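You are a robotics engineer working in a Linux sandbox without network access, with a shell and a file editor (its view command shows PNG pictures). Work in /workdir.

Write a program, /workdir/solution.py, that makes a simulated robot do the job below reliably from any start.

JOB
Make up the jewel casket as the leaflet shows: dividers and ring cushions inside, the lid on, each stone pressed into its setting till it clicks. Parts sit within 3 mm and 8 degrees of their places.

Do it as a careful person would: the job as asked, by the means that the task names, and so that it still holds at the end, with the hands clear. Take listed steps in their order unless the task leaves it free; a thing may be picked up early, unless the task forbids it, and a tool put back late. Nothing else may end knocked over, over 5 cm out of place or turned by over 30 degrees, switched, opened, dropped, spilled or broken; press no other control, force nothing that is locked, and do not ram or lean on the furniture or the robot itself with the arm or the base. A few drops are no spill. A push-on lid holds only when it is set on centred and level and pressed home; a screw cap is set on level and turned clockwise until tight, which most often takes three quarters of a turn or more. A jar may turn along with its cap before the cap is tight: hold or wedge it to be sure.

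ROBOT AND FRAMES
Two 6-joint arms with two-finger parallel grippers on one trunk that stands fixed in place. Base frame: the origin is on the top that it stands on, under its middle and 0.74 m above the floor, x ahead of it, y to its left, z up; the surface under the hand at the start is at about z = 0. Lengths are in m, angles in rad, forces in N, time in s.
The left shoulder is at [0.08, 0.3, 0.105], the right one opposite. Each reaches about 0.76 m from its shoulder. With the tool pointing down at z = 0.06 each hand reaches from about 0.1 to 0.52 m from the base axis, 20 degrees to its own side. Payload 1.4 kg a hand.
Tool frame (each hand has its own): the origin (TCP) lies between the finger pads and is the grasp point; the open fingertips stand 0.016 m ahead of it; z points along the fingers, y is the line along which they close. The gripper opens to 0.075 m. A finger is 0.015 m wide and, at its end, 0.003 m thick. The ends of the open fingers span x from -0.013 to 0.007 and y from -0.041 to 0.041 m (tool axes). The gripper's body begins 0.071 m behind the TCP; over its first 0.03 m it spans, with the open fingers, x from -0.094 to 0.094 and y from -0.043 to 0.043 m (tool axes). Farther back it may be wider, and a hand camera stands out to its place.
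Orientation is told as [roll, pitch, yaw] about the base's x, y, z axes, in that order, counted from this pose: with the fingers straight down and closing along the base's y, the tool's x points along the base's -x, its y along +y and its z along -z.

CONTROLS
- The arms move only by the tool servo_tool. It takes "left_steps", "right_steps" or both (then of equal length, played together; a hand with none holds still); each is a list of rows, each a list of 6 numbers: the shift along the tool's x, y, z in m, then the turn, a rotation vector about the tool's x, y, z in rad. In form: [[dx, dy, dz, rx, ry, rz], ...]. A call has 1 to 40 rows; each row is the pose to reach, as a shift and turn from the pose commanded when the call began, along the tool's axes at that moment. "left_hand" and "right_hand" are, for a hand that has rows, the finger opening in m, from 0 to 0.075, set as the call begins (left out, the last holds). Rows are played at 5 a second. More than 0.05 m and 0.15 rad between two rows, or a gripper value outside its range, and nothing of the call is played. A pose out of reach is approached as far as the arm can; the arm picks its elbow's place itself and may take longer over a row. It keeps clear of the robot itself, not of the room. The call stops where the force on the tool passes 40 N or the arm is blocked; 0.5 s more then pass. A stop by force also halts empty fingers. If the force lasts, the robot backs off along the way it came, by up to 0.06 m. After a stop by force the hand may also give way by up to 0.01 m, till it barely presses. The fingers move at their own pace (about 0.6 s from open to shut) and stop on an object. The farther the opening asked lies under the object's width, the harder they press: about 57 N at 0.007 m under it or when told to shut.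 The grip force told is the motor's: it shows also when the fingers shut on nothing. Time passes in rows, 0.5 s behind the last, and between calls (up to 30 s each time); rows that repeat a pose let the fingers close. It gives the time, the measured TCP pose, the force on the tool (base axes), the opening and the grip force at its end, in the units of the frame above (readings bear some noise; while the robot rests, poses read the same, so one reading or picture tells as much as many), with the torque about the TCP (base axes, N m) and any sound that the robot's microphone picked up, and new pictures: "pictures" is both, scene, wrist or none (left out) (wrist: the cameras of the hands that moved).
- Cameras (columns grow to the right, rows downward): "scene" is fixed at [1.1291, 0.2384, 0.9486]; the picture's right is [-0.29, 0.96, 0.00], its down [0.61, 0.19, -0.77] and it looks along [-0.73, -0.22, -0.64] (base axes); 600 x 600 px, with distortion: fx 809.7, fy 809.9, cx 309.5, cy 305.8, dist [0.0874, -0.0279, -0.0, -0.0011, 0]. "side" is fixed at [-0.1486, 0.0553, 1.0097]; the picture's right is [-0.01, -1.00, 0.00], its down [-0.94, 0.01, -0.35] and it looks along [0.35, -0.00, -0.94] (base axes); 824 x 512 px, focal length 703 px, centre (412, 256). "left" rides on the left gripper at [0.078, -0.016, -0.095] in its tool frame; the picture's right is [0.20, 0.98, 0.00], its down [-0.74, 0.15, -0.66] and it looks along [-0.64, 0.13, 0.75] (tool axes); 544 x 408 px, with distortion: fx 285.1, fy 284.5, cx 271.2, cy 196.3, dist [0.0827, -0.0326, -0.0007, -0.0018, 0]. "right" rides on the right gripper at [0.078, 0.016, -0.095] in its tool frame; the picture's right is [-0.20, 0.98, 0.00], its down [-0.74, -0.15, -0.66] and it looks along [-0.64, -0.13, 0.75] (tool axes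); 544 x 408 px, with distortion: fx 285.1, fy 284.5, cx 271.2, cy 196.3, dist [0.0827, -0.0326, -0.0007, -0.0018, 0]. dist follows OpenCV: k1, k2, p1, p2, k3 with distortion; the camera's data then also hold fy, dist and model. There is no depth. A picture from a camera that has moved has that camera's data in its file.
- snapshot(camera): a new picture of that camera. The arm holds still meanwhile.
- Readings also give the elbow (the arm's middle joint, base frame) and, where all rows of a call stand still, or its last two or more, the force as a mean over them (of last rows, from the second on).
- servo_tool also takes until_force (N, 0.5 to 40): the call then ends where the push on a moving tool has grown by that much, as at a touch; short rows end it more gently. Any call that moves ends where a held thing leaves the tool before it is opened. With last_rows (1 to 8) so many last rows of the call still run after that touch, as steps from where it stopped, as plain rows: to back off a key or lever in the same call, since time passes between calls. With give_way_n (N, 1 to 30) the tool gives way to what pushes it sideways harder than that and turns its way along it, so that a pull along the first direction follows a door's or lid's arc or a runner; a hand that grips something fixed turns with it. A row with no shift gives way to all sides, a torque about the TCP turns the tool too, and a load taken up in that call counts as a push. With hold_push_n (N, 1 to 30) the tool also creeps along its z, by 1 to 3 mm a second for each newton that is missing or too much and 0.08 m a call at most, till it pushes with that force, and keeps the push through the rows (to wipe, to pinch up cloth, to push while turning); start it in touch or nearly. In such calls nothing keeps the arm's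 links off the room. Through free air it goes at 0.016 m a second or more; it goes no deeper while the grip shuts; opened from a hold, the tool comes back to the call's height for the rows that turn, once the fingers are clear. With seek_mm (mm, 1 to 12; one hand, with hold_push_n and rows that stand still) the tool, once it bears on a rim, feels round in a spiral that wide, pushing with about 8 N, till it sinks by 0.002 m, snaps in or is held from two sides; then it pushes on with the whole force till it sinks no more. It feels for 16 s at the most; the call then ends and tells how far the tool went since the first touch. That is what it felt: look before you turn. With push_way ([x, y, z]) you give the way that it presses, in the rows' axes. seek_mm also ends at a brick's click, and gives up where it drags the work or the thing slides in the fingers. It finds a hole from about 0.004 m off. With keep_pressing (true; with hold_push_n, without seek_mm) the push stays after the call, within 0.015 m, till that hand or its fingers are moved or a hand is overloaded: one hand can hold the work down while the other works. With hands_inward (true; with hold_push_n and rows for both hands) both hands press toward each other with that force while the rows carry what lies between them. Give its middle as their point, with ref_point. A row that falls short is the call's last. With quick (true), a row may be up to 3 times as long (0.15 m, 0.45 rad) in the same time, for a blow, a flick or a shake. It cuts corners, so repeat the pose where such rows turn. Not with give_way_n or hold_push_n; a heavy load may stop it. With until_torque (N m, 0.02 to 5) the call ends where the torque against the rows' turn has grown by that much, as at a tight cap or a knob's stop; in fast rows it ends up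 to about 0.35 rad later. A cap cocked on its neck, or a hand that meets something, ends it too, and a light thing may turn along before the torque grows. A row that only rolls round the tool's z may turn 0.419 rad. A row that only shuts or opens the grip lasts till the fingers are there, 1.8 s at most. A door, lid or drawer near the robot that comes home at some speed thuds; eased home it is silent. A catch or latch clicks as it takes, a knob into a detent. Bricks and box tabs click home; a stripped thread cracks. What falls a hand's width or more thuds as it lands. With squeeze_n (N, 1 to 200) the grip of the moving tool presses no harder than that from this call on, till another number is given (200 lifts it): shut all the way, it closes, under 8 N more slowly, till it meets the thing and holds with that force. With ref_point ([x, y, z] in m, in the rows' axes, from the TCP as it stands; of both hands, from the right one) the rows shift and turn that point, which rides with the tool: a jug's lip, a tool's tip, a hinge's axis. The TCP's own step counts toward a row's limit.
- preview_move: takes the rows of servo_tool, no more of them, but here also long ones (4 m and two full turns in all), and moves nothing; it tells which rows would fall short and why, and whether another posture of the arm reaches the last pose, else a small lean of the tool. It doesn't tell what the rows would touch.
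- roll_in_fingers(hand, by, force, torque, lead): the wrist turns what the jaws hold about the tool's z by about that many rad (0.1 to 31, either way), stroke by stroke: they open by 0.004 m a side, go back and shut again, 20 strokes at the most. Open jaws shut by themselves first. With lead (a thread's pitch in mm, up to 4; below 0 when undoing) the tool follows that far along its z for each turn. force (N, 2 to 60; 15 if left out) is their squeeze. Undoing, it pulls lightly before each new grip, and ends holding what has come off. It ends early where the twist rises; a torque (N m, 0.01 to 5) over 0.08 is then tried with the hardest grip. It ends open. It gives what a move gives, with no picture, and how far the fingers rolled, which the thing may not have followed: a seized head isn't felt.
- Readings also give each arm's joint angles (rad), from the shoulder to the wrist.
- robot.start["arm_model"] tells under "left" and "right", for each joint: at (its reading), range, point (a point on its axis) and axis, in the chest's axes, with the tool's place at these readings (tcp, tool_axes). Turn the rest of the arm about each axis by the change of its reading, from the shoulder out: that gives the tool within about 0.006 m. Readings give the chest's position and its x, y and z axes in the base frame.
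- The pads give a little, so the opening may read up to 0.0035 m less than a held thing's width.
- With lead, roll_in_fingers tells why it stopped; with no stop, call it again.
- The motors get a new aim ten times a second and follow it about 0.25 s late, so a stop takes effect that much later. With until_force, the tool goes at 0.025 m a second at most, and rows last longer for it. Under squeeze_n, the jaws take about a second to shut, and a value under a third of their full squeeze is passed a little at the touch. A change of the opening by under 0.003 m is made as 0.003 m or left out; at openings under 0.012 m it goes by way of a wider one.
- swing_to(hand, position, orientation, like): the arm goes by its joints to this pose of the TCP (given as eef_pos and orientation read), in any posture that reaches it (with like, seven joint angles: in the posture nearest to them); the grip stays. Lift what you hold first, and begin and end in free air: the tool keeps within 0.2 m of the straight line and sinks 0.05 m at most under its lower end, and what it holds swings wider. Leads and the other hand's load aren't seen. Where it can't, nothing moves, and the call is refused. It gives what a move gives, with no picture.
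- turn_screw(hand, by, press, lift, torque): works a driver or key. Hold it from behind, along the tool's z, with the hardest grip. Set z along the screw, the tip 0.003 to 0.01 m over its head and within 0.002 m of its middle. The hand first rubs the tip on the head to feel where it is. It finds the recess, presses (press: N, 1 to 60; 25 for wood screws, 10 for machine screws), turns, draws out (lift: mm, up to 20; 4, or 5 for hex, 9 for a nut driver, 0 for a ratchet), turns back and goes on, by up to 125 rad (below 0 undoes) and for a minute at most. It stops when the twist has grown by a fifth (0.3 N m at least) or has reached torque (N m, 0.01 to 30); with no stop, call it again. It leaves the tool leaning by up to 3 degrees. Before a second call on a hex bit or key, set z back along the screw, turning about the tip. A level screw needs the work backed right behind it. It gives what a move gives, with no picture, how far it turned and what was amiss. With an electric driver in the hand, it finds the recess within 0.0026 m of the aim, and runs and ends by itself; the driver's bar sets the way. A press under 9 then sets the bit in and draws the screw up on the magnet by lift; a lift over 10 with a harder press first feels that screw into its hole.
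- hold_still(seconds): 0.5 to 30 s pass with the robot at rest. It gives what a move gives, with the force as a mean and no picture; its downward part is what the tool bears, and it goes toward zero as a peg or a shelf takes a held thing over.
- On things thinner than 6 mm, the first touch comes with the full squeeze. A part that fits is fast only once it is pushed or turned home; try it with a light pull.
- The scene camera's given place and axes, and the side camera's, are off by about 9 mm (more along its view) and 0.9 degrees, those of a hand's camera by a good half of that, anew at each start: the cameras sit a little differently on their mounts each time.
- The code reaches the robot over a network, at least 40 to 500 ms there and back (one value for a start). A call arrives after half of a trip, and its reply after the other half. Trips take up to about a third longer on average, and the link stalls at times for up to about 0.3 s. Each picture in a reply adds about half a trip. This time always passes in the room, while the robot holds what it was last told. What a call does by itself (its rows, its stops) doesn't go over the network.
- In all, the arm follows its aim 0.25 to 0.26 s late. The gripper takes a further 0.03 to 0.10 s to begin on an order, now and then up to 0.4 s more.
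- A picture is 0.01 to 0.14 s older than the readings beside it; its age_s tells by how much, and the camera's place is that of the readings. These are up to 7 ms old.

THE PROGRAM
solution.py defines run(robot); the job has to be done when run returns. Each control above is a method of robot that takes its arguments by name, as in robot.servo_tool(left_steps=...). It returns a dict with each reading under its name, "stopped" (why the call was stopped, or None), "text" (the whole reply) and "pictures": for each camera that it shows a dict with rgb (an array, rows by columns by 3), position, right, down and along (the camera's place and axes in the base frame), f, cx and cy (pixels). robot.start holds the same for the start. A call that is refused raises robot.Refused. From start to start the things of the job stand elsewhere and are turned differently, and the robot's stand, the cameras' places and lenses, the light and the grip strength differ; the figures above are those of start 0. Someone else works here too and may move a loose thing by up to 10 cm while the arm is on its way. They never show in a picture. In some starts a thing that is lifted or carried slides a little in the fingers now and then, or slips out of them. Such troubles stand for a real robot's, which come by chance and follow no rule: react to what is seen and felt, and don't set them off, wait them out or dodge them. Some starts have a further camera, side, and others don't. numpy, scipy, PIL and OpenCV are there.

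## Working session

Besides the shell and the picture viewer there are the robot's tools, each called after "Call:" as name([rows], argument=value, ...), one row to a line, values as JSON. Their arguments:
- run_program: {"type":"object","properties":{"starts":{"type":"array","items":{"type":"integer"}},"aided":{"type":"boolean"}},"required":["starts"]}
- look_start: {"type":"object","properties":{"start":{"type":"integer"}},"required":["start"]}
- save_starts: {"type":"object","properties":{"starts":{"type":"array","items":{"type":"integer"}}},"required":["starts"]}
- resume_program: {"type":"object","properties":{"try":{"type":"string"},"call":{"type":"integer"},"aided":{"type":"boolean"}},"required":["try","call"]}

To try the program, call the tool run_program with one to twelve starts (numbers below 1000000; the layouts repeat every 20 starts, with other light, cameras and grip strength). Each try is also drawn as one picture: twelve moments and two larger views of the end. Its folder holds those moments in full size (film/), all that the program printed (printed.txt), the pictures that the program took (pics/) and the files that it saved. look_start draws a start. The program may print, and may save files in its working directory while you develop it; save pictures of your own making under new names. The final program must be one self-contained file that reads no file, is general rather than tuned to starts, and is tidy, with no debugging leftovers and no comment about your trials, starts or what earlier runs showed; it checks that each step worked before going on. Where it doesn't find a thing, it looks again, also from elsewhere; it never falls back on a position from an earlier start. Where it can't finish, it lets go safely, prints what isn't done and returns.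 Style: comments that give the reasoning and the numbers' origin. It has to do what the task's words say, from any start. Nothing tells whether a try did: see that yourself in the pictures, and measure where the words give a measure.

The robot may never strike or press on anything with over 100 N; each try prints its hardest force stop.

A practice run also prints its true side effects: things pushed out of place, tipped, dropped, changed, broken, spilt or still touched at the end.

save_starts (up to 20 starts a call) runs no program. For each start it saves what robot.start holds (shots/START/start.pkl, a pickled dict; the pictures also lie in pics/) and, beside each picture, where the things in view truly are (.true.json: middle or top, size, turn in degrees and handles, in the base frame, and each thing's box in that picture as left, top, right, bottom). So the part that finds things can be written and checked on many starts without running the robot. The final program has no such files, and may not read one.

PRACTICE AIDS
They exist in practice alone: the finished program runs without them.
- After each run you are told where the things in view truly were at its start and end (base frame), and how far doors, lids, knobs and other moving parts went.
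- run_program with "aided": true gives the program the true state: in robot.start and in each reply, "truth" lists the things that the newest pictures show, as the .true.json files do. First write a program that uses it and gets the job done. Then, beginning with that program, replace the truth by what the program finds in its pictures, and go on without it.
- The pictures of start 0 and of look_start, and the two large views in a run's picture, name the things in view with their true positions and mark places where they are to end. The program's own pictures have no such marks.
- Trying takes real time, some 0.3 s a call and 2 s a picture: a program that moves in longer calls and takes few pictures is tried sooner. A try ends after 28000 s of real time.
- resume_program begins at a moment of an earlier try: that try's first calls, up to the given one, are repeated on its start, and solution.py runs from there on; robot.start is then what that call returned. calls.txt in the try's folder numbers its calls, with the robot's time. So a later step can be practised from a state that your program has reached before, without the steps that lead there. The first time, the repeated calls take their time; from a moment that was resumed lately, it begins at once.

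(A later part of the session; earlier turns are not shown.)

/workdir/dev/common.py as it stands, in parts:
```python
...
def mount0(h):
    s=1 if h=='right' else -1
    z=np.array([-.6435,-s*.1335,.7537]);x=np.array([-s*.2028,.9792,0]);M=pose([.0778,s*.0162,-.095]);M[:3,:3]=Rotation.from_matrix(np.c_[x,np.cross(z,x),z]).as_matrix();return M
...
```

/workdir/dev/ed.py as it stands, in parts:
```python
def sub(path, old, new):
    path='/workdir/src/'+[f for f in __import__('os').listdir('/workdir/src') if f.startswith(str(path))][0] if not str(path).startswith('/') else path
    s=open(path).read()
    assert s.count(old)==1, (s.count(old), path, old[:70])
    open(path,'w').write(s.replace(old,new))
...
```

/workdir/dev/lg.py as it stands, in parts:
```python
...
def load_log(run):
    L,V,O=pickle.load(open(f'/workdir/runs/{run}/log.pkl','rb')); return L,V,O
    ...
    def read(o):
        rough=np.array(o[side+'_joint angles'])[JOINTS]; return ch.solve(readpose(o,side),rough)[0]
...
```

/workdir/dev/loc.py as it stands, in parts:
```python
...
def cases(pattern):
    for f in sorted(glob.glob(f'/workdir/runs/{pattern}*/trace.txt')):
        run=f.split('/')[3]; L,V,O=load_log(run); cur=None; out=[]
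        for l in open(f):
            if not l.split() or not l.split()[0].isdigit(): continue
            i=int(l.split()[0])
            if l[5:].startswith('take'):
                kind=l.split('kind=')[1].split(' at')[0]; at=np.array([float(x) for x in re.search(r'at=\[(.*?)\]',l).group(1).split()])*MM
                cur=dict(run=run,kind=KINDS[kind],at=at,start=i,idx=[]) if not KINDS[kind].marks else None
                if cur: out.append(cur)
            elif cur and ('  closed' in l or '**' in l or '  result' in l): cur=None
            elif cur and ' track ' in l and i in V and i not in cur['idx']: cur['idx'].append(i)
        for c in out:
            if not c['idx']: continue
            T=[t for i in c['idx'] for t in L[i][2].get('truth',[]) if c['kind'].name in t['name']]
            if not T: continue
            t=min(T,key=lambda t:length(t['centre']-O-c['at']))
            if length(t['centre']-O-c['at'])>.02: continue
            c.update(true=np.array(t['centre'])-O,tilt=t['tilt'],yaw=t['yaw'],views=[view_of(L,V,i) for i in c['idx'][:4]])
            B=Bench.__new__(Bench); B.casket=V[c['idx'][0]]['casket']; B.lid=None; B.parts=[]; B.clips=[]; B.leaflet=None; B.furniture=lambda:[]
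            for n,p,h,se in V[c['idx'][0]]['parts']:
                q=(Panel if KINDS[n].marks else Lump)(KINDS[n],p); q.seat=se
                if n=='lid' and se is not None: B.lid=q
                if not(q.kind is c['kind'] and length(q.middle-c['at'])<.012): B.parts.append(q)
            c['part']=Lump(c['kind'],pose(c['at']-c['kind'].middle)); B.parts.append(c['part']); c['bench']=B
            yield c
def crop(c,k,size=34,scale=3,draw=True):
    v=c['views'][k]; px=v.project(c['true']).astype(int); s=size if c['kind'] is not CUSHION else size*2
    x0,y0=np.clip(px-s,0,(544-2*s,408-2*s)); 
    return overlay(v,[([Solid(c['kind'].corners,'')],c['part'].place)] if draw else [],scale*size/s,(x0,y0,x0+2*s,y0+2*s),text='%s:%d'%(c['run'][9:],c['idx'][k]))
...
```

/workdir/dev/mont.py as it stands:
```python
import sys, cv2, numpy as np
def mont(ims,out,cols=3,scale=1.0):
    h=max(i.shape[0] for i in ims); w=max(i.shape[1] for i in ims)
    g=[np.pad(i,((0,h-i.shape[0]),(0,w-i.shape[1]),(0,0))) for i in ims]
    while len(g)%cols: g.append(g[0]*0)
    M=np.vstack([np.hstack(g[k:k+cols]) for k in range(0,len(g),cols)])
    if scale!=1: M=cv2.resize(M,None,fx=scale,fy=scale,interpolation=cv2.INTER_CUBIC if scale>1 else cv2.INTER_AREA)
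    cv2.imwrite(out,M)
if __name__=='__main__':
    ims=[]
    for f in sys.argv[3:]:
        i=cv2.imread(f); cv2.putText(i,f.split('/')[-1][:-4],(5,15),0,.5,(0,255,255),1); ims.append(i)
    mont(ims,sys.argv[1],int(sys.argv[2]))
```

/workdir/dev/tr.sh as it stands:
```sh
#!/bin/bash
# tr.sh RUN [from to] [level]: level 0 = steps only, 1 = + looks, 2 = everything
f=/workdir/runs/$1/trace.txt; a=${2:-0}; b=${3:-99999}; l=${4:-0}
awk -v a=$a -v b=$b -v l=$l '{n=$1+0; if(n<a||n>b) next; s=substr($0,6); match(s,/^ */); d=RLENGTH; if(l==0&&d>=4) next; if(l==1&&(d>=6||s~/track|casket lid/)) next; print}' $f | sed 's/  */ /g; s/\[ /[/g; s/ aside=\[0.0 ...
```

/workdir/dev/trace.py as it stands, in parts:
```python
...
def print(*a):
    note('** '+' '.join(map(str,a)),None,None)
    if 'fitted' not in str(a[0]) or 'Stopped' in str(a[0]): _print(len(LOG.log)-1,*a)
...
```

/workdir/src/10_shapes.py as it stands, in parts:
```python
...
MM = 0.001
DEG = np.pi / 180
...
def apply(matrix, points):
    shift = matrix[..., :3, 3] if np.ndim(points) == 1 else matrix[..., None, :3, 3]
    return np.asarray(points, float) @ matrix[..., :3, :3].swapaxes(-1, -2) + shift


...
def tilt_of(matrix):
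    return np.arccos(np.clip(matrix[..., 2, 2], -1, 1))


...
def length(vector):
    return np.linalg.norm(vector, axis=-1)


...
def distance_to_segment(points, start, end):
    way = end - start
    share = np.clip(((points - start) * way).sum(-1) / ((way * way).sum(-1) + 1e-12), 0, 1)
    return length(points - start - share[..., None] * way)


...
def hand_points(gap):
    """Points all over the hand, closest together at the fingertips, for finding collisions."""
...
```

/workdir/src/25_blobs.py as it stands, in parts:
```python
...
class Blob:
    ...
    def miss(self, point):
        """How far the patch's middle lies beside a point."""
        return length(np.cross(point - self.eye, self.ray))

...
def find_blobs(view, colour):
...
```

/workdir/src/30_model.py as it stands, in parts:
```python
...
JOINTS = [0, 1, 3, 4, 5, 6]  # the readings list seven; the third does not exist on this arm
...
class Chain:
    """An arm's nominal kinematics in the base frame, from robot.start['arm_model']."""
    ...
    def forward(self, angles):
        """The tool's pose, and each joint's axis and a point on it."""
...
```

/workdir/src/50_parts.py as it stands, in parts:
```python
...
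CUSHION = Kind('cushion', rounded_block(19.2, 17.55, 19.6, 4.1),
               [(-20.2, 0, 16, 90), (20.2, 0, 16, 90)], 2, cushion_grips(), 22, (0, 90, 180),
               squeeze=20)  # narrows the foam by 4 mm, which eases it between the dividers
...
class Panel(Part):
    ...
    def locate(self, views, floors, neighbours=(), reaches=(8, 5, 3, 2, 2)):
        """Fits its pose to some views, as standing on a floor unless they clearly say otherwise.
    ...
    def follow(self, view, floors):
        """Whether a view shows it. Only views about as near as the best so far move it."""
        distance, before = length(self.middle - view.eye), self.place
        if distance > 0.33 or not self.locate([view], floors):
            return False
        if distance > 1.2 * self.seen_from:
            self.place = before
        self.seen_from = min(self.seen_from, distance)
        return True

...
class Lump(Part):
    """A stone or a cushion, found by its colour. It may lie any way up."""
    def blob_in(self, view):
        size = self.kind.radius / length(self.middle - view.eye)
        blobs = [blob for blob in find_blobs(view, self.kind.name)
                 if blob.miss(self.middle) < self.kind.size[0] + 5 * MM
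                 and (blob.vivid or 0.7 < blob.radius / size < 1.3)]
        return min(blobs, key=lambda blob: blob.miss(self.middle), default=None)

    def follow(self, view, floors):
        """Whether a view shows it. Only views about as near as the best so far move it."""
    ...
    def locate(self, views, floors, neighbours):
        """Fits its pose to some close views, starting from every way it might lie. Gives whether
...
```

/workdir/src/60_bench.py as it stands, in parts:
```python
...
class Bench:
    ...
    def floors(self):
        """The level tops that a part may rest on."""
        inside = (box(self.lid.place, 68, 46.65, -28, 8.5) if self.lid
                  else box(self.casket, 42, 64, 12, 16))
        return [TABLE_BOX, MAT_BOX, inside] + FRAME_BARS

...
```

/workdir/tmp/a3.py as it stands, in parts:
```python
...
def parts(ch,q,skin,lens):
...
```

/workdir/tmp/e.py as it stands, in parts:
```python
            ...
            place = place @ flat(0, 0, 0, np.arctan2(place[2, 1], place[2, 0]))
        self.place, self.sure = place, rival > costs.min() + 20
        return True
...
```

```bash
cd /workdir && cat > tmp/c1.py <<'E'
import sys; sys.path.insert(0,'/workdir/dev')
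from loc import *
ims=[]
for c in cases('018'):
    if c['kind'] is CUSHION and (c['run'],c['idx'][0]) in (('018_start22',39),('018_start27',76),('018_start35',90)):
        print(c['run'],'at',c['at']*1e3,'true',c['true']*1e3,c['tilt'],c['yaw'])
        for k,v in enumerate(c['views'][:3]):
            print('  eye',v.eye*1e3,[(round(b.miss(c['true'])*1e3,1),round(b.miss(c['at'])*1e3,1),round(b.whole,2),b.vivid,round(b.radius*length(c['true']-v.eye)/CUSHION.radius,2)) for b in find_blobs(v,'cushion')])
            ims.append(crop(c,k))
mont(ims,'/workdir/tmp/m.png',3)
E
python3 tmp/c1.py; for r in 22 27 35; do grep -E "new|lost|glimpse" runs/018_start$r/trace.txt | grep cushion; done
```

```text
018_start22 at [-48.9 324.7   9.8] true [-49. 323.  18.] 41 162.0
  eye [-84.418 446.564  84.816] [(np.float64(1.0), np.float64(8.2), 0.97, np.True_, np.float64(0.97)), (np.float64(95.0), np.float64(97.5), 0.56, np.True_, np.float64(0.48))]
  eye [-30.731 328.658 192.817] [(np.float64(1.0), np.float64(3.2), 1.0, np.True_, np.float64(0.97))]
  eye [-134.606  227.053   93.894] [(np.float64(1.2), np.float64(7.6), 0.81, np.True_, np.float64(0.89)), (np.float64(80.0), np.float64(85.9), 1.0, np.True_, np.float64(0.45)), (np.float64(56.0), np.float64(63.7), 0.39, np.False_, np.float64(0.1)), (np.float64(108.2), np.float64(115.5), 1.0, np.True_, np.float64(0.11)), (np.float64(88.3), np.float64(96.6), 0.31, np.True_, np.float64(1.51)), (np.float64(114.8), np.float64(120.8), 0.39, np.False_, np.float64(0.08)), (np.float64(117.9), np.float64(124.2), 0.28, np.True_, np.float64(0.53)), (np.float64(127.7), np.float64(135.2), 1.0, np.False_, np.float64(0.06)), (np.float64(130.1), np.float64(137.5), 0.33, np.True_, np.float64(0.07))]
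018_start27 at [-136.5  291.8    9.8] true [-139.  289.   18.] 35 71.0
  eye [-132.974  411.69    84.374] [(np.float64(1.7), np.float64(7.3), 0.97, np.True_, np.float64(0.87)), (np.float64(91.0), np.float64(93.6), 1.0, np.True_, np.float64(0.06)), (np.float64(97.9), np.float64(100.8), 1.0, np.True_, np.float64(0.06)), (np.float64(115.9), np.float64(119.2), 0.53, np.True_, np.float64(0.1)), (np.float64(117.0), np.float64(120.5), 0.53, np.True_, np.float64(0.04))]
  eye [-266.101  311.117   92.666] [(np.float64(0.9), np.float64(7.0), 0.97, np.True_, np.float64(0.98)), (np.float64(93.2), np.float64(101.8), 1.0, np.True_, np.float64(0.07)), (np.float64(96.1), np.float64(100.5), 0.64, np.True_, np.float64(0.09)), (np.float64(79.0), np.float64(87.3), 1.0, np.False_, np.float64(0.09)), (np.float64(112.1), np.float64(117.6), 0.11, np.True_, np.float64(0.59))]
  eye [-15.122 354.181 123.821] [(np.float64(1.0), np.float64(9.2), 1.0, np.True_, np.float64(0.94))]
018_start35 at [107.3 325.4   9.8] true [ 95. 319.  18.] 31 -171.0
  eye [ -8.53  308.524  83.906] [(np.float64(2.7), np.float64(7.4), 1.0, np.True_, np.float64(0.88)), (np.float64(103.3), np.float64(113.9), 0.22, np.True_, np.float64(0.35))]
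  eye [ 68.073 430.252  81.275] [(np.float64(0.8), np.float64(16.9), 1.0, np.True_, np.float64(0.97)), (np.float64(78.1), np.float64(82.5), 1.0, np.False_, np.float64(0.08))]
  eye [ 50.758 208.774 100.535] [(np.float64(1.0), np.float64(8.0), 1.0, np.True_, np.float64(0.94)), (np.float64(78.2), np.float64(93.0), 1.0, np.True_, np.float64(0.6)), (np.float64(94.3), np.float64(103.8), 0.25, np.True_, np.float64(1.56)), (np.float64(117.9), np.float64(133.2), 0.25, np.True_, np.float64(0.42))]
  35     new kind=cushion at=[-46.2 325.5   9.8]
  35     new kind=cushion at=[143.4 315.1   9.8]
  40     new kind=cushion at=[-140.7  291.6    9.8]
  55     new kind=cushion at=[102.2 335.7   9.8]
  35     new kind=cushion at=[-46.3 329.4   9.8]
  35     new kind=cushion at=[101.9 316.6   9.8]
  56     lost kind=cushion at=[-50.9 329.3   9.8]
  61     lost kind=cushion at=[-50.9 329.3   9.8]
  66     lost kind=cushion at=[-50.9 329.3   9.8]
  66     new kind=cushion at=[  3.3 397.2   9.8]
```

View /workdir/tmp/m.png

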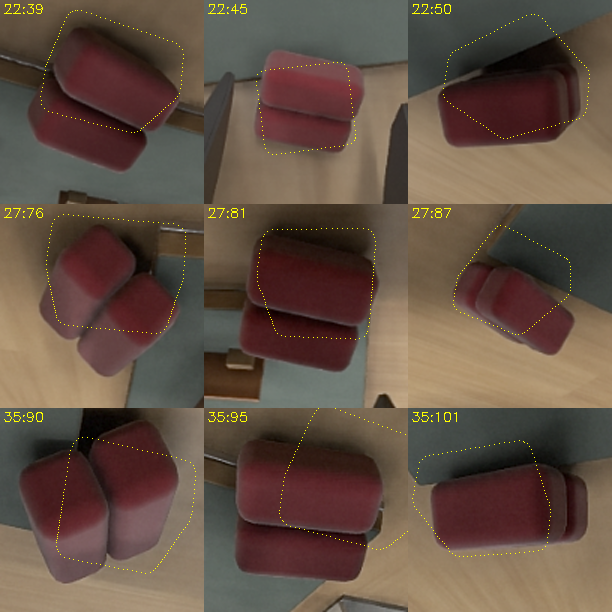

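```bash
cd /workdir && cat > tmp/c2.py <<'E'
import sys; sys.path.insert(0,'/workdir/dev')
from loc import *
import common
Lump.locate.__globals__['note']=lambda *a,**k: print('     ',k)
for c in cases('018'):
    if c['kind'] is CUSHION and (c['run'],c['idx'][0]) in (('018_start22',39),('018_start27',76),('018_start35',90)):
        p,B=c['part'],c['bench']; print(c['run'],c['true']*1e3,[ (q.kind.name,q.middle*1e3) for q in B.parts if q.kind is CUSHION])
        p.follow(c['views'][0],B.floors()); print(' followed',p.middle*1e3)
        for k in range(3):
            ok=B.locate(p,c['views'][:k+1]); print('  ',k,ok,p.middle*1e3,tilt_of(p.place)/DEG)
E
python3 tmp/c2.py
```

```text
018_start22 [-49. 323.  18.] [('cushion', array([-45.374, 306.894,   9.8  ])), ('cushion', array([140.667, 315.111,   9.8  ])), ('cushion', array([-48.9, 324.7,   9.8]))]
 followed [-45.691 307.497   9.8  ]
      {'kind': 'cushion', 'planes': [31], 'cost': 99, 'margin': 21, 'tilt': 32}
   0 True [-49.476 301.204  17.323] 32.357894703848565
   1 False [-49.476 301.204  17.323] 32.357894703848565
      {'kind': 'cushion', 'planes': [31, 28], 'cost': 394, 'margin': 101, 'tilt': 137}
   2 False [-49.476 301.204  17.323] 32.357894703848565
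018_start27 [-139.  289.   18.] [('cushion', array([-138.637,  276.334,    9.8  ])), ('cushion', array([102.199, 335.652,   9.8  ])), ('cushion', array([-136.5,  291.8,    9.8]))]
 followed [-138.585  277.111    9.8  ]
      {'kind': 'cushion', 'planes': [18], 'cost': 160, 'margin': 5, 'tilt': 55}
   0 False [-138.585  277.111    9.8  ] 0.0
      {'kind': 'cushion', 'planes': [18, 32], 'cost': 283, 'margin': 4, 'tilt': 44}
   1 False [-138.585  277.111    9.8  ] 0.0
   2 False [-138.585  277.111    9.8  ] 0.0
018_start35 [ 95. 319.  18.] [('cushion', array([ 95.981, 317.001,   9.8  ])), ('cushion', array([  3.325, 397.224,   9.8  ])), ('cushion', array([-50.907, 329.284,   9.8  ])), ('cushion', array([107.3, 325.4,   9.8]))]
 followed [103.712 318.056   9.8  ]
   0 False [103.712 318.056   9.8  ] 0.0
      {'kind': 'cushion', 'planes': [19, 31], 'cost': 424, 'margin': 20, 'tilt': 35}
   1 False [103.712 318.056   9.8  ] 0.0
      {'kind': 'cushion', 'planes': [19, 31, 23], 'cost': 794, 'margin': 9, 'tilt': 141}
   2 False [103.712 318.056   9.8  ] 0.0
```

```bash
cd /workdir && cat dev/ed.py && python3 - <<'E'
import sys; sys.path.insert(0,'dev')
from ed import *
sub(50,'''        """Whether a view shows it. Only views about as near as the best so far move it."""
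        blob, distance = self.blob_in(view), length(self.middle - view.eye)
        if (blob and blob.whole > 0.8 and distance < 1.2 * self.seen_from
''','''        """Whether a view shows it. Only steep views about as near as the best so far move it."""
        blob, distance = self.blob_in(view), length(self.middle - view.eye)
        if (blob and blob.whole > 0.8 and blob.ray[2] < -0.7 and distance < 1.2 * self.seen_from
''')
s=open('dev/loc.py').read()
s=s.replace("""                if not(q.kind is c['kind'] and length(q.middle-c['at'])<.012): B.parts.append(q)
""","""                B.parts.append(q)
            same=[q for q in B.parts if q.kind is c['kind'] and length(q.middle-c['at'])<.03]
            if same: B.parts.remove(min(same,key=lambda q:length(q.middle-c['at'])))
""")
open('dev/loc.py','w').write(s)
E
ALL=1 python3 dev/loc.py 018 013 012
```

```text
def sub(path, old, new):
    path='/workdir/src/'+[f for f in __import__('os').listdir('/workdir/src') if f.startswith(str(path))][0] if not str(path).startswith('/') else path
    s=open(path).read()
    assert s.count(old)==1, (s.count(old), path, old[:70])
    open(path,'w').write(s.replace(old,new))
def between(path, start, end, new):
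    """replace from start marker up to (not including) end marker"""
    path='/workdir/src/'+[f for f in __import__('os').listdir('/workdir/src') if f.startswith(str(path))][0] if not str(path).startswith('/') else path
    s=open(path).read()
    assert s.count(start)==1, (s.count(start), start)
    a=s.index(start); b=s.index(end,a+len(start)) if end else len(s)
    open(path,'w').write(s[:a]+new+s[b:])
  18/20 47 amet T90  90 [36] 19 32| 90 [36, 36] 48 74| 90 [36, 36, 36] 55 86 [-1  0  0]
  18/22 39 cush T41  33 [35] 67 17| 42 [35, 36] 80 20| 42 [35, 36, 29] 91 20 [0 0 0]
  18/22 72 turq T90  90 [36] 15 10| 90 [36, 36] 24 52| 90 [36, 36, 36] 29 69 [0 0 0]
  18/24 45 cush T30  30 [27] 21 19| 30 [36, 35] 49 20| 30 [36, 35, 31] 76 20 [ 1  0 -1]
  18/24 61 carn T90  90 [34] 34 0| 78 [34, 36] 121 3| 87 [34, 36, 27] 113 53 [-2  0  0]
  18/24 77 lapi T180 180 [36] 13 15|180 [36, 36] 21 28|180 [36, 36, 35] 21 90 [0 1 0]
  18/26 40 carn T90 139 [36] 27 7| 86 [36, 28] 50 13| 88 [36, 28, 29] 68 17 [0 0 0]
  18/27 60 turq T90  90 [36] 24 19| 90 [36, 36] 54 21| 90 [36, 36, 36] 64 33 [0 1 0]
  18/27 76 cush T35  35 [35] 31 20| 35 [35, 35] 80 20| 36 [35, 35, 36] 91 20 [ 0 -1  0]
  18/27 93 cush T15  17 [35] 41 27| 16 [35, 36] 42 61| 15 [35, 36, 34] 111 21 [-1 -1  0]
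  18/30 42 turq T90  90 [36] 16 3| 90 [36, 36] 31 3| 90 [36, 36, 36] 42 63 [0 1 0]
  18/30 57 amet T136 135 [36] 25 39|130 [36, 36] 26 71|132 [36, 36, 36] 41 125 [-1  0  0]
  18/31 46 carn T90  91 [34] 31 1| 90 [34, 27] 73 2| 88 [34, 27, 36] 90 21 [0 0 0]
  18/32 41 cush T21  19 [30] 26 22| 20 [36, 35] 36 21| 20 [36, 35, 34] 51 21 [-1  0  0]
X 18/32 58 carn T44 136 [36] 19 3|136 [36, 33] 33 0| 41 [36, 33, 28] 49 37 [0 0 1]
  18/35 39 carn T90  90 [36] 34 5| 90 [36, 36] 65 23| 89 [36, 36, 32] 89 103 [0 2 0]
  18/35 72 carn T90  90 [36] 18 1| 90 [36, 36] 30 46| 89 [36, 36, 36] 73 56 [1 0 0]
  18/35 90 cush T31  31 [28] 35 20| 31 [36, 36] 44 20| 31 [36, 36, 36] 51 20 [-1 -1  1]
X 18/38 39 carn T90  90 [36] 29 3|100 [36, 32] 80 2| 90 [36, 32, 36] 96 49 [-1  1  0]
  18/38 58 cush T15  15 [35] 24 21| 15 [35, 36] 31 21| 14 [35, 36, 36] 44 21 [ 0 -1  0]
  18/39 43 turq T90  90 [36] 31 1| 90 [36, 36] 46 4| 90 [36, 36, 27] 57 22 [-1  0  0]
  18/39 63 turq T132 135 [36] 23 23|131 [36, 36] 24 67|131 [36, 36, 26] 26 96 [0 0 0]
X 13/0 822 carn T0 NO  0 |NO  0 |NO  0 |NO  0  [1 0 1]
X 13/0 853 carn T0 NO  0 |NO  0 |NO  0 |NO  0  [1 0 1]
X 13/0 883 carn T0 NO  0 |NO  0 |NO  0 |NO  0  [1 0 1]
X 13/0 913 carn T0 NO  0 |NO  0 |NO  0 |NO  0  [1 0 1]
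X 13/0 943 carn T0 NO  0 |NO  0 |NO  0 |NO  0  [1 0 1]
X 13/0 973 carn T0 NO  0 |NO  0 |NO  0 |NO  0  [1 0 1]
X 13/1 509 turq T0   0 [35] 11 9|153 [35, 36] 75 11 [-1 -1 -1]
  13/2 290 cush T40  40 [26] 30 20| 40 [33, 36] 41 20 [0 0 0]
  13/2 677 turq T90  90 [36] 20 8| 90 [36, 36] 27 51 [1 0 0]
  13/3 417 cush T25  27 [34] 22 20| 27 [34, 36] 26 20 [ 0 -2  0]
X 13/3 477 cush T35  40 [20] 41 4| 27 [20, 27] 108 2|NO 27 [20, 27, 29] 261 17| 11 [27, 29, 22] 243 21 [-3 -1  9]
X 13/3 516 cush T35  31 [28] 46 29|NO 31 [28, 23] 183 20| 21 [28, 23, 35] 268 16| 32 [23, 35, 27] 226 17 [-3  2  8]
X 13/3 559 cush T31  37 [30] 55 13| 12 [30, 29] 174 15| 13 [30, 29, 23] 236 24| 19 [29, 23, 30] 196 21 [-1  2  8]
X 13/3 597 cush T31 NO  0 [31] 133 3|NO  0 [31, 30] 207 8|NO  0 [31, 30, 30] 381 23|NO  0 [30, 30, 28] 400 6 [1 1 0]
X 13/3 639 cush T31  30 [33] 83 5|NO 30 [33, 21] 186 7| 18 [33, 21, 30] 256 21 [-2  1  9]
X 13/3 696 cush T4 NO  0 [24] 100 28|NO  0 [24, 14] 350 5|NO  0 [24, 14, 30] 524 19|NO  0 [14, 30, 29] 502 2 [  5 -13 -10]
X 13/3 736 cush T4 NO  0 [31] 121 19|NO  0 [31, 33] 238 20 [ 2 -1  6]
  13/4 378 cush T24  26 [30] 18 5| 21 [36, 33] 56 30 [ 0  0 -1]
  13/4 785 carn T90  90 [36] 23 20| 87 [36, 35] 35 24 [-1  0  0]
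  13/4 935 lapi T180 180 [36] 0 6|180 [36, 36] -5 31 [0 1 0]
X 13/4 950 lapi T180   0 [36] 6 10|  0 [36, 36] 18 9 [2 0 0]
  13/4 1146 lapi T180   0 [31] 12 12 [2 3 0]
  13/4 1157 lapi T180 180 [36] 0 5|180 [36, 36] -9 23 [0 1 0]
  13/4 1172 lapi T180 180 [36] 0 6|180 [36, 36] -8 26 [0 1 0]
  13/4 1216 lapi T90   0 [36] 22 8| 90 [36, 36] 58 8| 90 [36, 36, 36] 81 38 [0 1 0]
  13/4 1238 lapi T90  90 [36] 6 10| 90 [36, 36] 35 39 [0 1 0]
X 13/4 1255 lapi T90  90 [36] 7 7|  0 [36, 36] 38 9| 90 [36, 36, 36] 80 9 [0 1 0]
  13/4 1277 lapi T90   0 [36] 13 8| 90 [36, 36] 30 6| 90 [36, 36, 36] 66 22 [0 1 0]
  13/5 385 cush T20  20 [36] 27 21| 20 [36, 36] 32 21 [-1  0 -1]
X 13/5 605 turq T0   0 [36] 12 18|  0 [36, 36] 88 10| 20 [36, 36, 36] 139 4 [1 0 2]
X 13/5 787 turq T0   0 [36] 10 18|  0 [36, 36] 76 13| 20 [36, 36, 36] 129 3| 19 [36, 36, 36] 180 2 [1 1 2]
  12/0 320 cush T24  44 [29] 44 19| 30 [29, 29] 97 20 [-1  1  4]
X 12/0 570 cush T40 NO  0 [29] 113 21| 28 [29, 29] 187 39| 24 [29, 29, 29] 256 20|NO 24 [29, 29, 19] 366 21 [1 0 4]
X 12/0 764 cush T40  25 [27] 69 6| 18 [27, 34] 141 21| 24 [27, 34, 31] 270 21|NO 24 [34, 31, 22] 362 21 [ 1 -1  4]
X 12/0 805 cush T40  30 [30] 75 1|117 [30, 30] 162 18|NO117 [30, 30, 32] 448 23|NO117 [30, 32, 29] 508 20 [-4  1  5]
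  12/2 268 cush T40  40 [33] 31 20| 40 [34, 31] 76 20| 40 [34, 31, 36] 44 20 [0 0 0]
  12/2 332 cush T28  30 [33] 77 17| 31 [33, 34] 84 20| 31 [33, 34, 32] 93 20| 30 [34, 32, 32] 84 20 [0 0 0]
X 12/2 369 cush T0 NO  0 [31] 135 5|NO  0 [31, 32] 227 19| 87 [31, 32, 32] 288 19| 86 [32, 32, 31] 292 29 [ -4 -14  14]
X 12/2 406 cush T0 NO  0 [31] 131 7|NO  0 [31, 30] 211 20| 87 [31, 30, 31] 268 18| 85 [30, 31, 31] 271 45 [ -4 -15  14]
X 12/2 517 cush T0 NO  0 [31] 134 7|NO  0 [31, 33] 223 18| 87 [31, 33, 31] 294 16| 86 [33, 31, 31] 293 33 [ -4 -14  14]
X 12/3 379 cush T39 NO  0 [33] 128 17|NO  0 [33, 31] 236 21|NO  0 [33, 31, 36] 550 21|NO  0 [31, 36, 20] 474 21 [ -5   2 -10]
  12/3 419 cush T25  26 [29] 25 20| 25 [36, 36] 46 20 [ 0 -1  0]
X 12/3 659 cush T40 NO  0 [30] 134 19|NO  0 [30, 22] 236 15|NO  0 [30, 22, 25] 320 2|NO  0 [22, 25, 26] 325 20 [-1  0  5]
X 12/3 702 cush T40  42 [23] 47 3| 14 [23, 24] 156 23| 18 [23, 24, 31] 212 21|NO 18 [24, 31, 25] 301 21 [-1 -2  3]
X 12/3 740 cush T40  36 [27] 83 2| 35 [27, 24] 172 14|NO 35 [27, 24, 25] 306 17|NO 35 [24, 25, 29] 326 32 [-1  2  7]
X 12/3 773 cush T40 NO  0 [31] 153 10|NO  0 [31, 26] 238 21|NO  0 [31, 26, 30] 312 21|NO  0 [26, 30, 21] 289 22 [ 1 -4 15]
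X 12/3 806 cush T40 NO  0 [25] 109 3|NO  0 [25, 26] 233 16|NO  0 [25, 26, 25] 300 19|NO  0 [26, 25, 28] 299 28 [ 1 -4 15]
X 12/3 839 cush T40  56 [25] 66 3|NO 56 [25, 31] 224 1|NO 56 [25, 31, 28] 327 6|NO 56 [31, 28, 31] 351 22 [ 1 -2 -1]
X 12/3 870 cush T40 NO  0 [32] 133 23|NO  0 [32, 33] 221 26|NO  0 [32, 33, 29] 322 47|NO  0 [33, 29, 27] 327 25 [ 1 -4 15]
X 12/5 463 cush T32  28 [27] 59 3| 31 [27, 21] 124 20|NO 31 [27, 21, 32] 280 23| 18 [21, 32, 34] 274 22 [-3  2 11]
  12/5 532 cush T20  22 [29] 23 21| 20 [36, 36] 27 21 [-1  0 -1]
170 cases 35 bad
```

```bash
cd /workdir && python3 - <<'E'
import sys; sys.path.insert(0,'dev')
from ed import *
sub(50,"rival > costs.min() + 20","rival > costs.min() + 15")
E
grep -h "short" runs/018_*/trace.txt | cut -c1-200; dev/tr.sh 018_start26 36 70 0; dev/tr.sh 018_start30 50 66 0; cat dev/x4.py
```

```text
  36     glimpse kind=short divider at=[-84.5 151.7  23.0]
  36     glimpse kind=short divider at=[ 13.0 137.4  23.0]
  36     glimpse kind=short divider at=[ 13.7 192.5  23.0]
  36     glimpse kind=short divider at=[ 12.2 134.8  23.0]
  36     glimpse kind=short divider at=[ 35.4 188.7  23.0]
  36     new kind=short divider at=[ 10.8 135.5  23.2]
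  36     new kind=short divider at=[ 10.7 191.1  23.1]
  35     new kind=short divider at=[  9.2 135.1  19.9]
  35     new kind=short divider at=[ 10.0 189.5  23.0]
  61   short text=row 2 (row 2: joint 4 at its end (1 is at the shoulder); short by 0.011 m and 0.017 rad)
  38     glimpse kind=short divider at=[-84.5 169.8  23.0]
  38     glimpse kind=short divider at=[ 13.0 135.1  23.0]
  38     glimpse kind=short divider at=[ 12.2 189.9  23.0]
  38     glimpse kind=short divider at=[  1.9 135.7  23.0]
  38     glimpse kind=short divider at=[ 13.1 190.7  23.0]
  38     new kind=short divider at=[ 10.3 134.7  22.9]
  38     glimpse kind=short divider at=[ 14.5 189.7  23.0]
  38     glimpse kind=short divider at=[ 14.6 189.4  23.0]
  41     new kind=short divider at=[ 10.2 190.6  22.9]
  36     glimpse kind=short divider at=[-84.3 173.5  23.0]
  36     glimpse kind=short divider at=[ -1.9 136.0  23.0]
  36     glimpse kind=short divider at=[  5.5 191.1  23.0]
  36     glimpse kind=short divider at=[ 19.1 187.5  23.0]
  36     new kind=short divider at=[ 10.4 135.2  23.0]
  36     new kind=short divider at=[ 10.3 190.8  22.9]
  61   short text=row 6 (row 6: the arm would meet the other arm; short by 0.004 m and 0.105 rad)
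  62   short text=row 8 (row 8: the arm would meet the other arm; short by 0.007 m and 0.052 rad)
  40     new kind=short divider at=[ 11.2 136.2  23.0]
  40     glimpse kind=short divider at=[ 13.2 191.2  23.0]
  40     glimpse kind=short divider at=[ 13.7 189.9  23.0]
  40     new kind=short divider at=[ 10.4 189.8  23.0]
  37     glimpse kind=short divider at=[ 29.5 135.6  23.0]
  37     glimpse kind=short divider at=[ 37.7 134.9  23.0]
  37     new kind=short divider at=[ 10.0 134.8  23.0]
  37     new kind=short divider at=[ 10.0 189.6  22.9]
 101   short text=row 17 (row 17: the arm would meet the other arm; short by 0.002 m and 0.052 rad)
 102   short text=row 3 (row 3: the arm would meet the other arm; short by 0.01 m and 0.035 rad)
 105   short text=row 2 (row 2: the arm would meet the other arm; short by 0.013 m and 0.0 rad)
  41     new kind=short divider at=[ 10.2 135.2  22.9]
  41     glimpse kind=short divider at=[ 12.2 191.1  23.0]
  41     new kind=short divider at=[ 10.0 189.8  22.9]
  37     new kind=short divider at=[ 10.5 134.9  23.0]
  37     new kind=short divider at=[ 10.2 189.6  23.0]
  35     glimpse kind=short divider at=[ 13.0 135.0  23.0]
  35     glimpse kind=short divider at=[-11.7 190.7  23.0]
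  35     glimpse kind=short divider at=[ 11.5 133.4  23.0]
  35     new kind=short divider at=[  9.9 189.3  20.8]
  35     new kind=short divider at=[ 10.0 134.8  22.9]
  34     new kind=short divider at=[ 10.4 135.2  23.0]
  34     glimpse kind=short divider at=[ 16.1 187.6  23.0]
  34     new kind=short divider at=[ 10.1 190.1  22.9]
  38     glimpse kind=short divider at=[  3.3 136.5  23.0]
  38     glimpse kind=short divider at=[ -3.8 135.8  23.0]
  38     new kind=short divider at=[ 10.1 135.3  22.9]
  38     new kind=short divider at=[ 10.1 190.6  22.9]
  77   short text=row 4 (row 4: the arm would meet the robot's body; short by 0.02 m and 0.0 rad)
  82   short text=row 4 (row 4: the arm would meet the robot's body; short by 0.018 m and 0.035 rad)
 36 take kind=carnelian at=[-136.1 -91.8 7.0] true=[-137.0 -93.0 7.0] tilt=90 yaw=-61.0
 40 view step=a elev=35 dist=147
 45 view step=o elev=34 dist=147
 52 view step=b elev=31 dist=142
 52 result est[-137.0 -92.8 7.3] y-71 t88 true[-137 -93 7] y-61 t90
 52 take kind=turquoise at=[-152.2 -256.0 7.0] true=[-152.0 -255.0 7.0] tilt=0 yaw=-24.0
 59 view step=a elev=27 dist=166
 61 short text=row 6 (row 6: the arm would meet the other arm; short by 0.004 m and 0.105 rad)
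 62 short text=row 8 (row 8: the arm would meet the other arm; short by 0.007 m and 0.052 rad)
 64 view step=o elev=43 dist=157
 69 view step=b elev=34 dist=178
 69 result est[-152.4 -255.4 7.2] y-2 t0 true[-152 -255 7] y-24 t0
 69 take kind=cushion at=[-26.6 297.6 21.8] true=[-28.0 297.0 22.0] tilt=0 yaw=76.0
 52 view step=b elev=36 dist=135
 52 result est[13.5 -347.9 7.0] y-90 t88 true[14 -349 7] y180 t90
 52 take kind=amethyst at=[159.2 -287.1 7.0] true=[153.0 -290.0 8.0] tilt=136 yaw=161.0
 57 view step=a elev=37 dist=133
 62 view step=o elev=30 dist=145
def experiment(robot):
    job=Job(robot); B,P=job.bench,job.planner; B.survey(); rng=np.random.default_rng(int(robot.start['left_ft_force'][0]*1000)%1000)
    T={}
    for l in LOG.log:
        for t in l[2].get('truth') or []: T[(t['name'],tuple(t['centre']))]=t
    L=[u for u in T.values() if 'long' in u['name']]; LOG.origin=np.array(L[0]['centre'])+[.085,-.2,-.023]
    _print('missing',[k.name for k in KIT if B.missing(k)],'extra',[k.name for k in KIT if len(B.loose(k))>len(k.seats)])
    lumps=[]
    for p in B.parts:
        if isinstance(p,Lump):
            t=min([t for t in T.values() if p.kind.name in t['name']],key=lambda t:length(t['centre']-LOG.origin-p.middle))
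            lumps.append((p,t))
    up=[x for x in lumps if x[1]['tilt']<5]
    todo=[x for x in lumps if x[1]['tilt']>=5]+[up[k] for k in rng.permutation(len(up))[:2]]
    for part,t in todo:
        try:
            note('take',None,None,kind=part.kind.name,at=part.middle*1e3,true=(np.array(t['centre'])-LOG.origin)*1e3,tilt=t['tilt'],yaw=t['yaw'])
            pr={a:np.array([0. if (not g.rough and lean_in(g.pose)<25*DEG) else -np.inf for g in part.kind.grips])+1 for a in B.arms}; arm=min(B.arms,key=lambda arm:length(arm.foot-part.middle)); views=[]
            for step in 'aob':
                pick=P.pick(part,pr); eyes=[v.eye for v in views]
                if pick: arm,over=pick.arm,raised(pick.tool,HOVER); eyes.append(apply(over,arm.mount[:3,3]))
                if step=='o' and pick: B.go(arm,over,gap=pick.gap)
                else: B.go(arm,P.side_view(arm,part,eyes),gap=WIDE_OPEN)
                views.append(B.look(arm))
                if part not in B.parts: B.parts.append(part); part.misses=0
                note('  view',None,None,step=step,elev=round(np.arcsin(unit(views[-1].eye-part.middle)[2])/DEG),dist=round(length(views[-1].eye-part.middle)*1e3))
                B.locate(part,views)
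            note('  result',None,None,part=part)
        except Trouble as e: print(e)
```

```bash
cd /workdir && grep -l "other arm" runs/018_*/trace.txt; cat > tmp/c3.py <<'E'
import sys; sys.path.insert(0,'/workdir/dev')
from lg import *
for run,i in (('018_start26',61),('018_start26',62),('018_start27',101),('018_start27',105),('018_start30',101)):
    L,V,O=load_log(run)
    if i>=len(L): continue
    o=L[i][2]
    print(run,i,[k for k in L[i][1] if 'steps' in k],[k for k in o if 'reach' in k][:1],'O',O)
    for s in ('left','right'): print('  ',s,o[s+'_eef_pos'],o[s+'_orientation'],o[s+'_joint angles'],o[s+'_elbow'])
E
python3 tmp/c3.py
```

```text
runs/018_start26/trace.txt
runs/018_start30/trace.txt
018_start26 61 ['left_steps'] ['left hand out of reach, approached as far as the arm can'] O [0.315 0.002 0.   ]
   left [0.1647, -0.2485, 0.1299] [0.012, -0.602, -1.855] [1.333, 0.953, 0.0, 0.461, 1.183, 1.297, -0.44] [0.1149, 0.0709, 0.2581]
   right [0.2241, -0.3978, 0.1629] [-0.007, 0.022, -0.515] [-0.529, -0.112, 0.0, 1.785, 1.491, 1.578, -0.016] [0.052, -0.2949, 0.3672]
018_start26 62 ['left_steps'] ['left hand out of reach, approached as far as the arm can'] O [0.315 0.002 0.   ]
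   left [0.1466, -0.2647, 0.0724] [-0.052, -0.515, -1.293] [1.412, 1.023, 0.0, 0.546, 1.054, 1.576, 0.103] [0.0989, 0.058, 0.2431]
   right [0.2241, -0.3978, 0.1629] [-0.007, 0.022, -0.515] [-0.529, -0.112, 0.0, 1.784, 1.491, 1.578, -0.016] [0.052, -0.2949, 0.3672]
018_start27 101 ['left_steps'] [] O [ 0.315 -0.198  0.   ]
   left [0.4182, 0.1386, 0.117] [-0.033, -0.595, 1.103] [0.569, 0.468, 0.0, 1.293, 1.408, 2.166, 1.672] [0.1772, 0.225, 0.3411]
   right [0.2055, -0.3932, 0.1635] [-0.03, 0.007, -0.569] [-0.546, -0.194, 0.0, 1.847, 1.494, 1.6, 0.021] [0.0341, -0.2841, 0.3641]
018_start27 105 ['left_steps'] [] O [ 0.315 -0.198  0.   ]
   left [0.4135, 0.1378, 0.11] [-0.035, -0.6, 1.096] [0.579, 0.452, 0.0, 1.346, 1.375, 2.171, 1.676] [0.1728, 0.226, 0.3429]
   right [0.2055, -0.3933, 0.1635] [-0.03, 0.007, -0.569] [-0.546, -0.194, 0.0, 1.847, 1.494, 1.6, 0.021] [0.0341, -0.2841, 0.3641]
018_start30 101 ['left_steps'] ['left hand out of reach, approached as far as the arm can'] O [ 0.315 -0.098  0.   ]
   left [0.1524, -0.1839, 0.1229] [-0.005, -0.532, -0.293] [1.468, 0.838, 0.0, 0.656, 1.421, 2.056, 1.117] [0.0822, 0.0851, 0.282]
   right [0.2384, -0.4035, 0.1617] [-0.014, -0.038, -0.602] [-0.529, -0.108, 0.0, 1.775, 1.436, 1.587, 0.073] [0.0529, -0.296, 0.367]
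```

```bash
cd /workdir && cat > tmp/c3.py <<'E'
import sys; sys.path.insert(0,'/workdir/dev')
from lg import *
for run,i in (('018_start26',61),('018_start26',62),('018_start30',101),('018_start30',102),('018_start30',105)):
    L,V,O=load_log(run); o=L[i][2]; st=L[0][2]
    ch={s:Chain(st['arm_model'][s],np.array(st['chest position'])) for s in('left','right')}
    F={s:ch[s].forward(np.array(o[s+'_joint angles'])[JOINTS]) for s in ch}
    P=np.vstack([F['right'][2],F['right'][0][:3,3]]); lens=apply(F['left'][0],mount0('left')[:3,3]+np.array([4,0,-15])*MM); hand=apply(F['left'][0],hand_points(.075))
    Q=F['left'][2]; arm=np.vstack([np.linspace(Q[k],Q[k+1],8) for k in range(2,5)])
    print(run,i,'lens',lens,'tcp',F['left'][0][:3,3])
    for nm,pts in (('lens',lens[None]),('hand',hand),('arm',arm)): print('   ',nm,[round(distance_to_segment(pts,P[k],P[k+1]).min()*1e3) for k in range(6)])
print(P)
E
python3 tmp/c3.py; cat dev/dry.py | head -40
```

```text
018_start26 61 lens [ 0.185 -0.119  0.174] tcp [ 0.165 -0.248  0.13 ]
    lens [230, 219, 293, 374, 334, 282]
    hand [79, 46, 118, 188, 142, 112]
    arm [210, 144, 145, 230, 211, 208]
018_start26 62 lens [ 0.102 -0.147  0.128] tcp [ 0.147 -0.265  0.072]
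    lens [167, 164, 286, 406, 359, 282]
    hand [41, 28, 93, 222, 175, 102]
    arm [144, 98, 143, 247, 206, 183]
018_start30 101 lens [ 0.027 -0.163  0.176] tcp [ 0.153 -0.184  0.123]
    lens [171, 150, 235, 420, 377, 321]
    hand [100, 79, 95, 250, 205, 172]
    arm [209, 106, 127, 285, 268, 260]
018_start30 102 lens [ 0.027 -0.186  0.133] tcp [ 0.156 -0.189  0.084]
    lens [135, 131, 260, 427, 378, 305]
    hand [79, 72, 103, 264, 217, 162]
    arm [175, 95, 141, 299, 266, 243]
018_start30 105 lens [ 0.027 -0.186  0.153] tcp [ 0.156 -0.189  0.104]
    lens [142, 130, 243, 418, 370, 304]
    hand [88, 73, 94, 255, 209, 167]
    arm [191, 97, 132, 291, 265, 250]
[[ 0.06  -0.3    0.064]
 [ 0.077 -0.31   0.105]
 [ 0.053 -0.296  0.368]
 [ 0.268 -0.422  0.404]
 [ 0.305 -0.444  0.331]
 [ 0.271 -0.425  0.295]
 [ 0.239 -0.404  0.162]]
# planner dry run on all layouts, from the true places
exec(open('/workdir/dev/common.py').read())
import json,time
def layout(n):
    st=pickle.load(open(f'/workdir/shots/{n}/start.pkl','rb')); T=[]
    for f in sorted(glob.glob(f'/workdir/shots/{n}/pics/*.true.json')):
        d=json.load(open(f)); d=d if isinstance(d,list) else d.get('things',d)
        for t in d:
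            if not any(t['name']==u['name'] and t['centre']==u['centre'] for u in T): T.append(t)
    return st,T
class R: pass
def make(n,rng=None):
    st,T=layout(n); r=R(); r.start=st; B=Bench(r)
    o=np.array([t for t in T if 'long' in t['name']][0]['centre'])+[.085,-.2,-.023]
    for a in B.arms:
        a.calibration.base=pose(-o); a.placed=True
        if rng: a.calibration.state[6:12]=rng.normal(size=6)*np.array([.6,.9,.9,2.5,2,2.2])*DEG
    lf=[t for t in T if 'leaflet' in t['name']]
    B.leaflet=flat(lf[0]['centre'][0]-o[0]-.093,lf[0]['centre'][1]-o[1],0,(lf[0]['yaw']+90)*DEG) if lf else flat(.155,0)
    for t in T:
        k=[k for k in KIT if k.name in t['name']]
        if not k: continue
        k=k[0]; c=np.array(t['centre'])-o; ti=t['tilt']*DEG; R0=flat(0,0,0,t['yaw']*DEG)
        if k in(CUSHION,LID) and ti>0:
            e=np.abs(c[:2])-MAT_HALF; d=np.eye(3)[e.argmax()]*np.sign(c[e.argmax()]); R0=pose(turn=np.cross(UP,d)*ti)@R0
        elif ti>0: R0=R0@pose(turn=(ti,0,0))
        P=pose(c)@R0@pose(-k.middle)
        if k.round and ti>0: P=P@flat(0,0,0,np.arctan2(P[2,1],P[2,0]))
        B._add((Panel if k.marks else Lump)(k,P))
    return B
def dry(n,rng=None):
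    B=make(n,rng); P=Planner(B); out=[]; t0=time.time()
    for kind in KIT:
        for _ in range(len(B.loose(kind))):
            part=B.loose(kind)[0]; s=kind.name[:2]+':'
            for hop in range(5):
                pr=P.prospects(part); pk=P.pick(part,pr)
                if pk is None: s+='NOPICK'; break
                a=pk.arm; sv=P.side_view(a,part,[apply(raised(pk.tool,HOVER),a.mount[:3,3])])
                s+='%s%d%s(%.1f)'%(a.side[0],round(pk.lean/DEG),'' if sv is not None else '!sv',pk.score-3*pk.direct)
```

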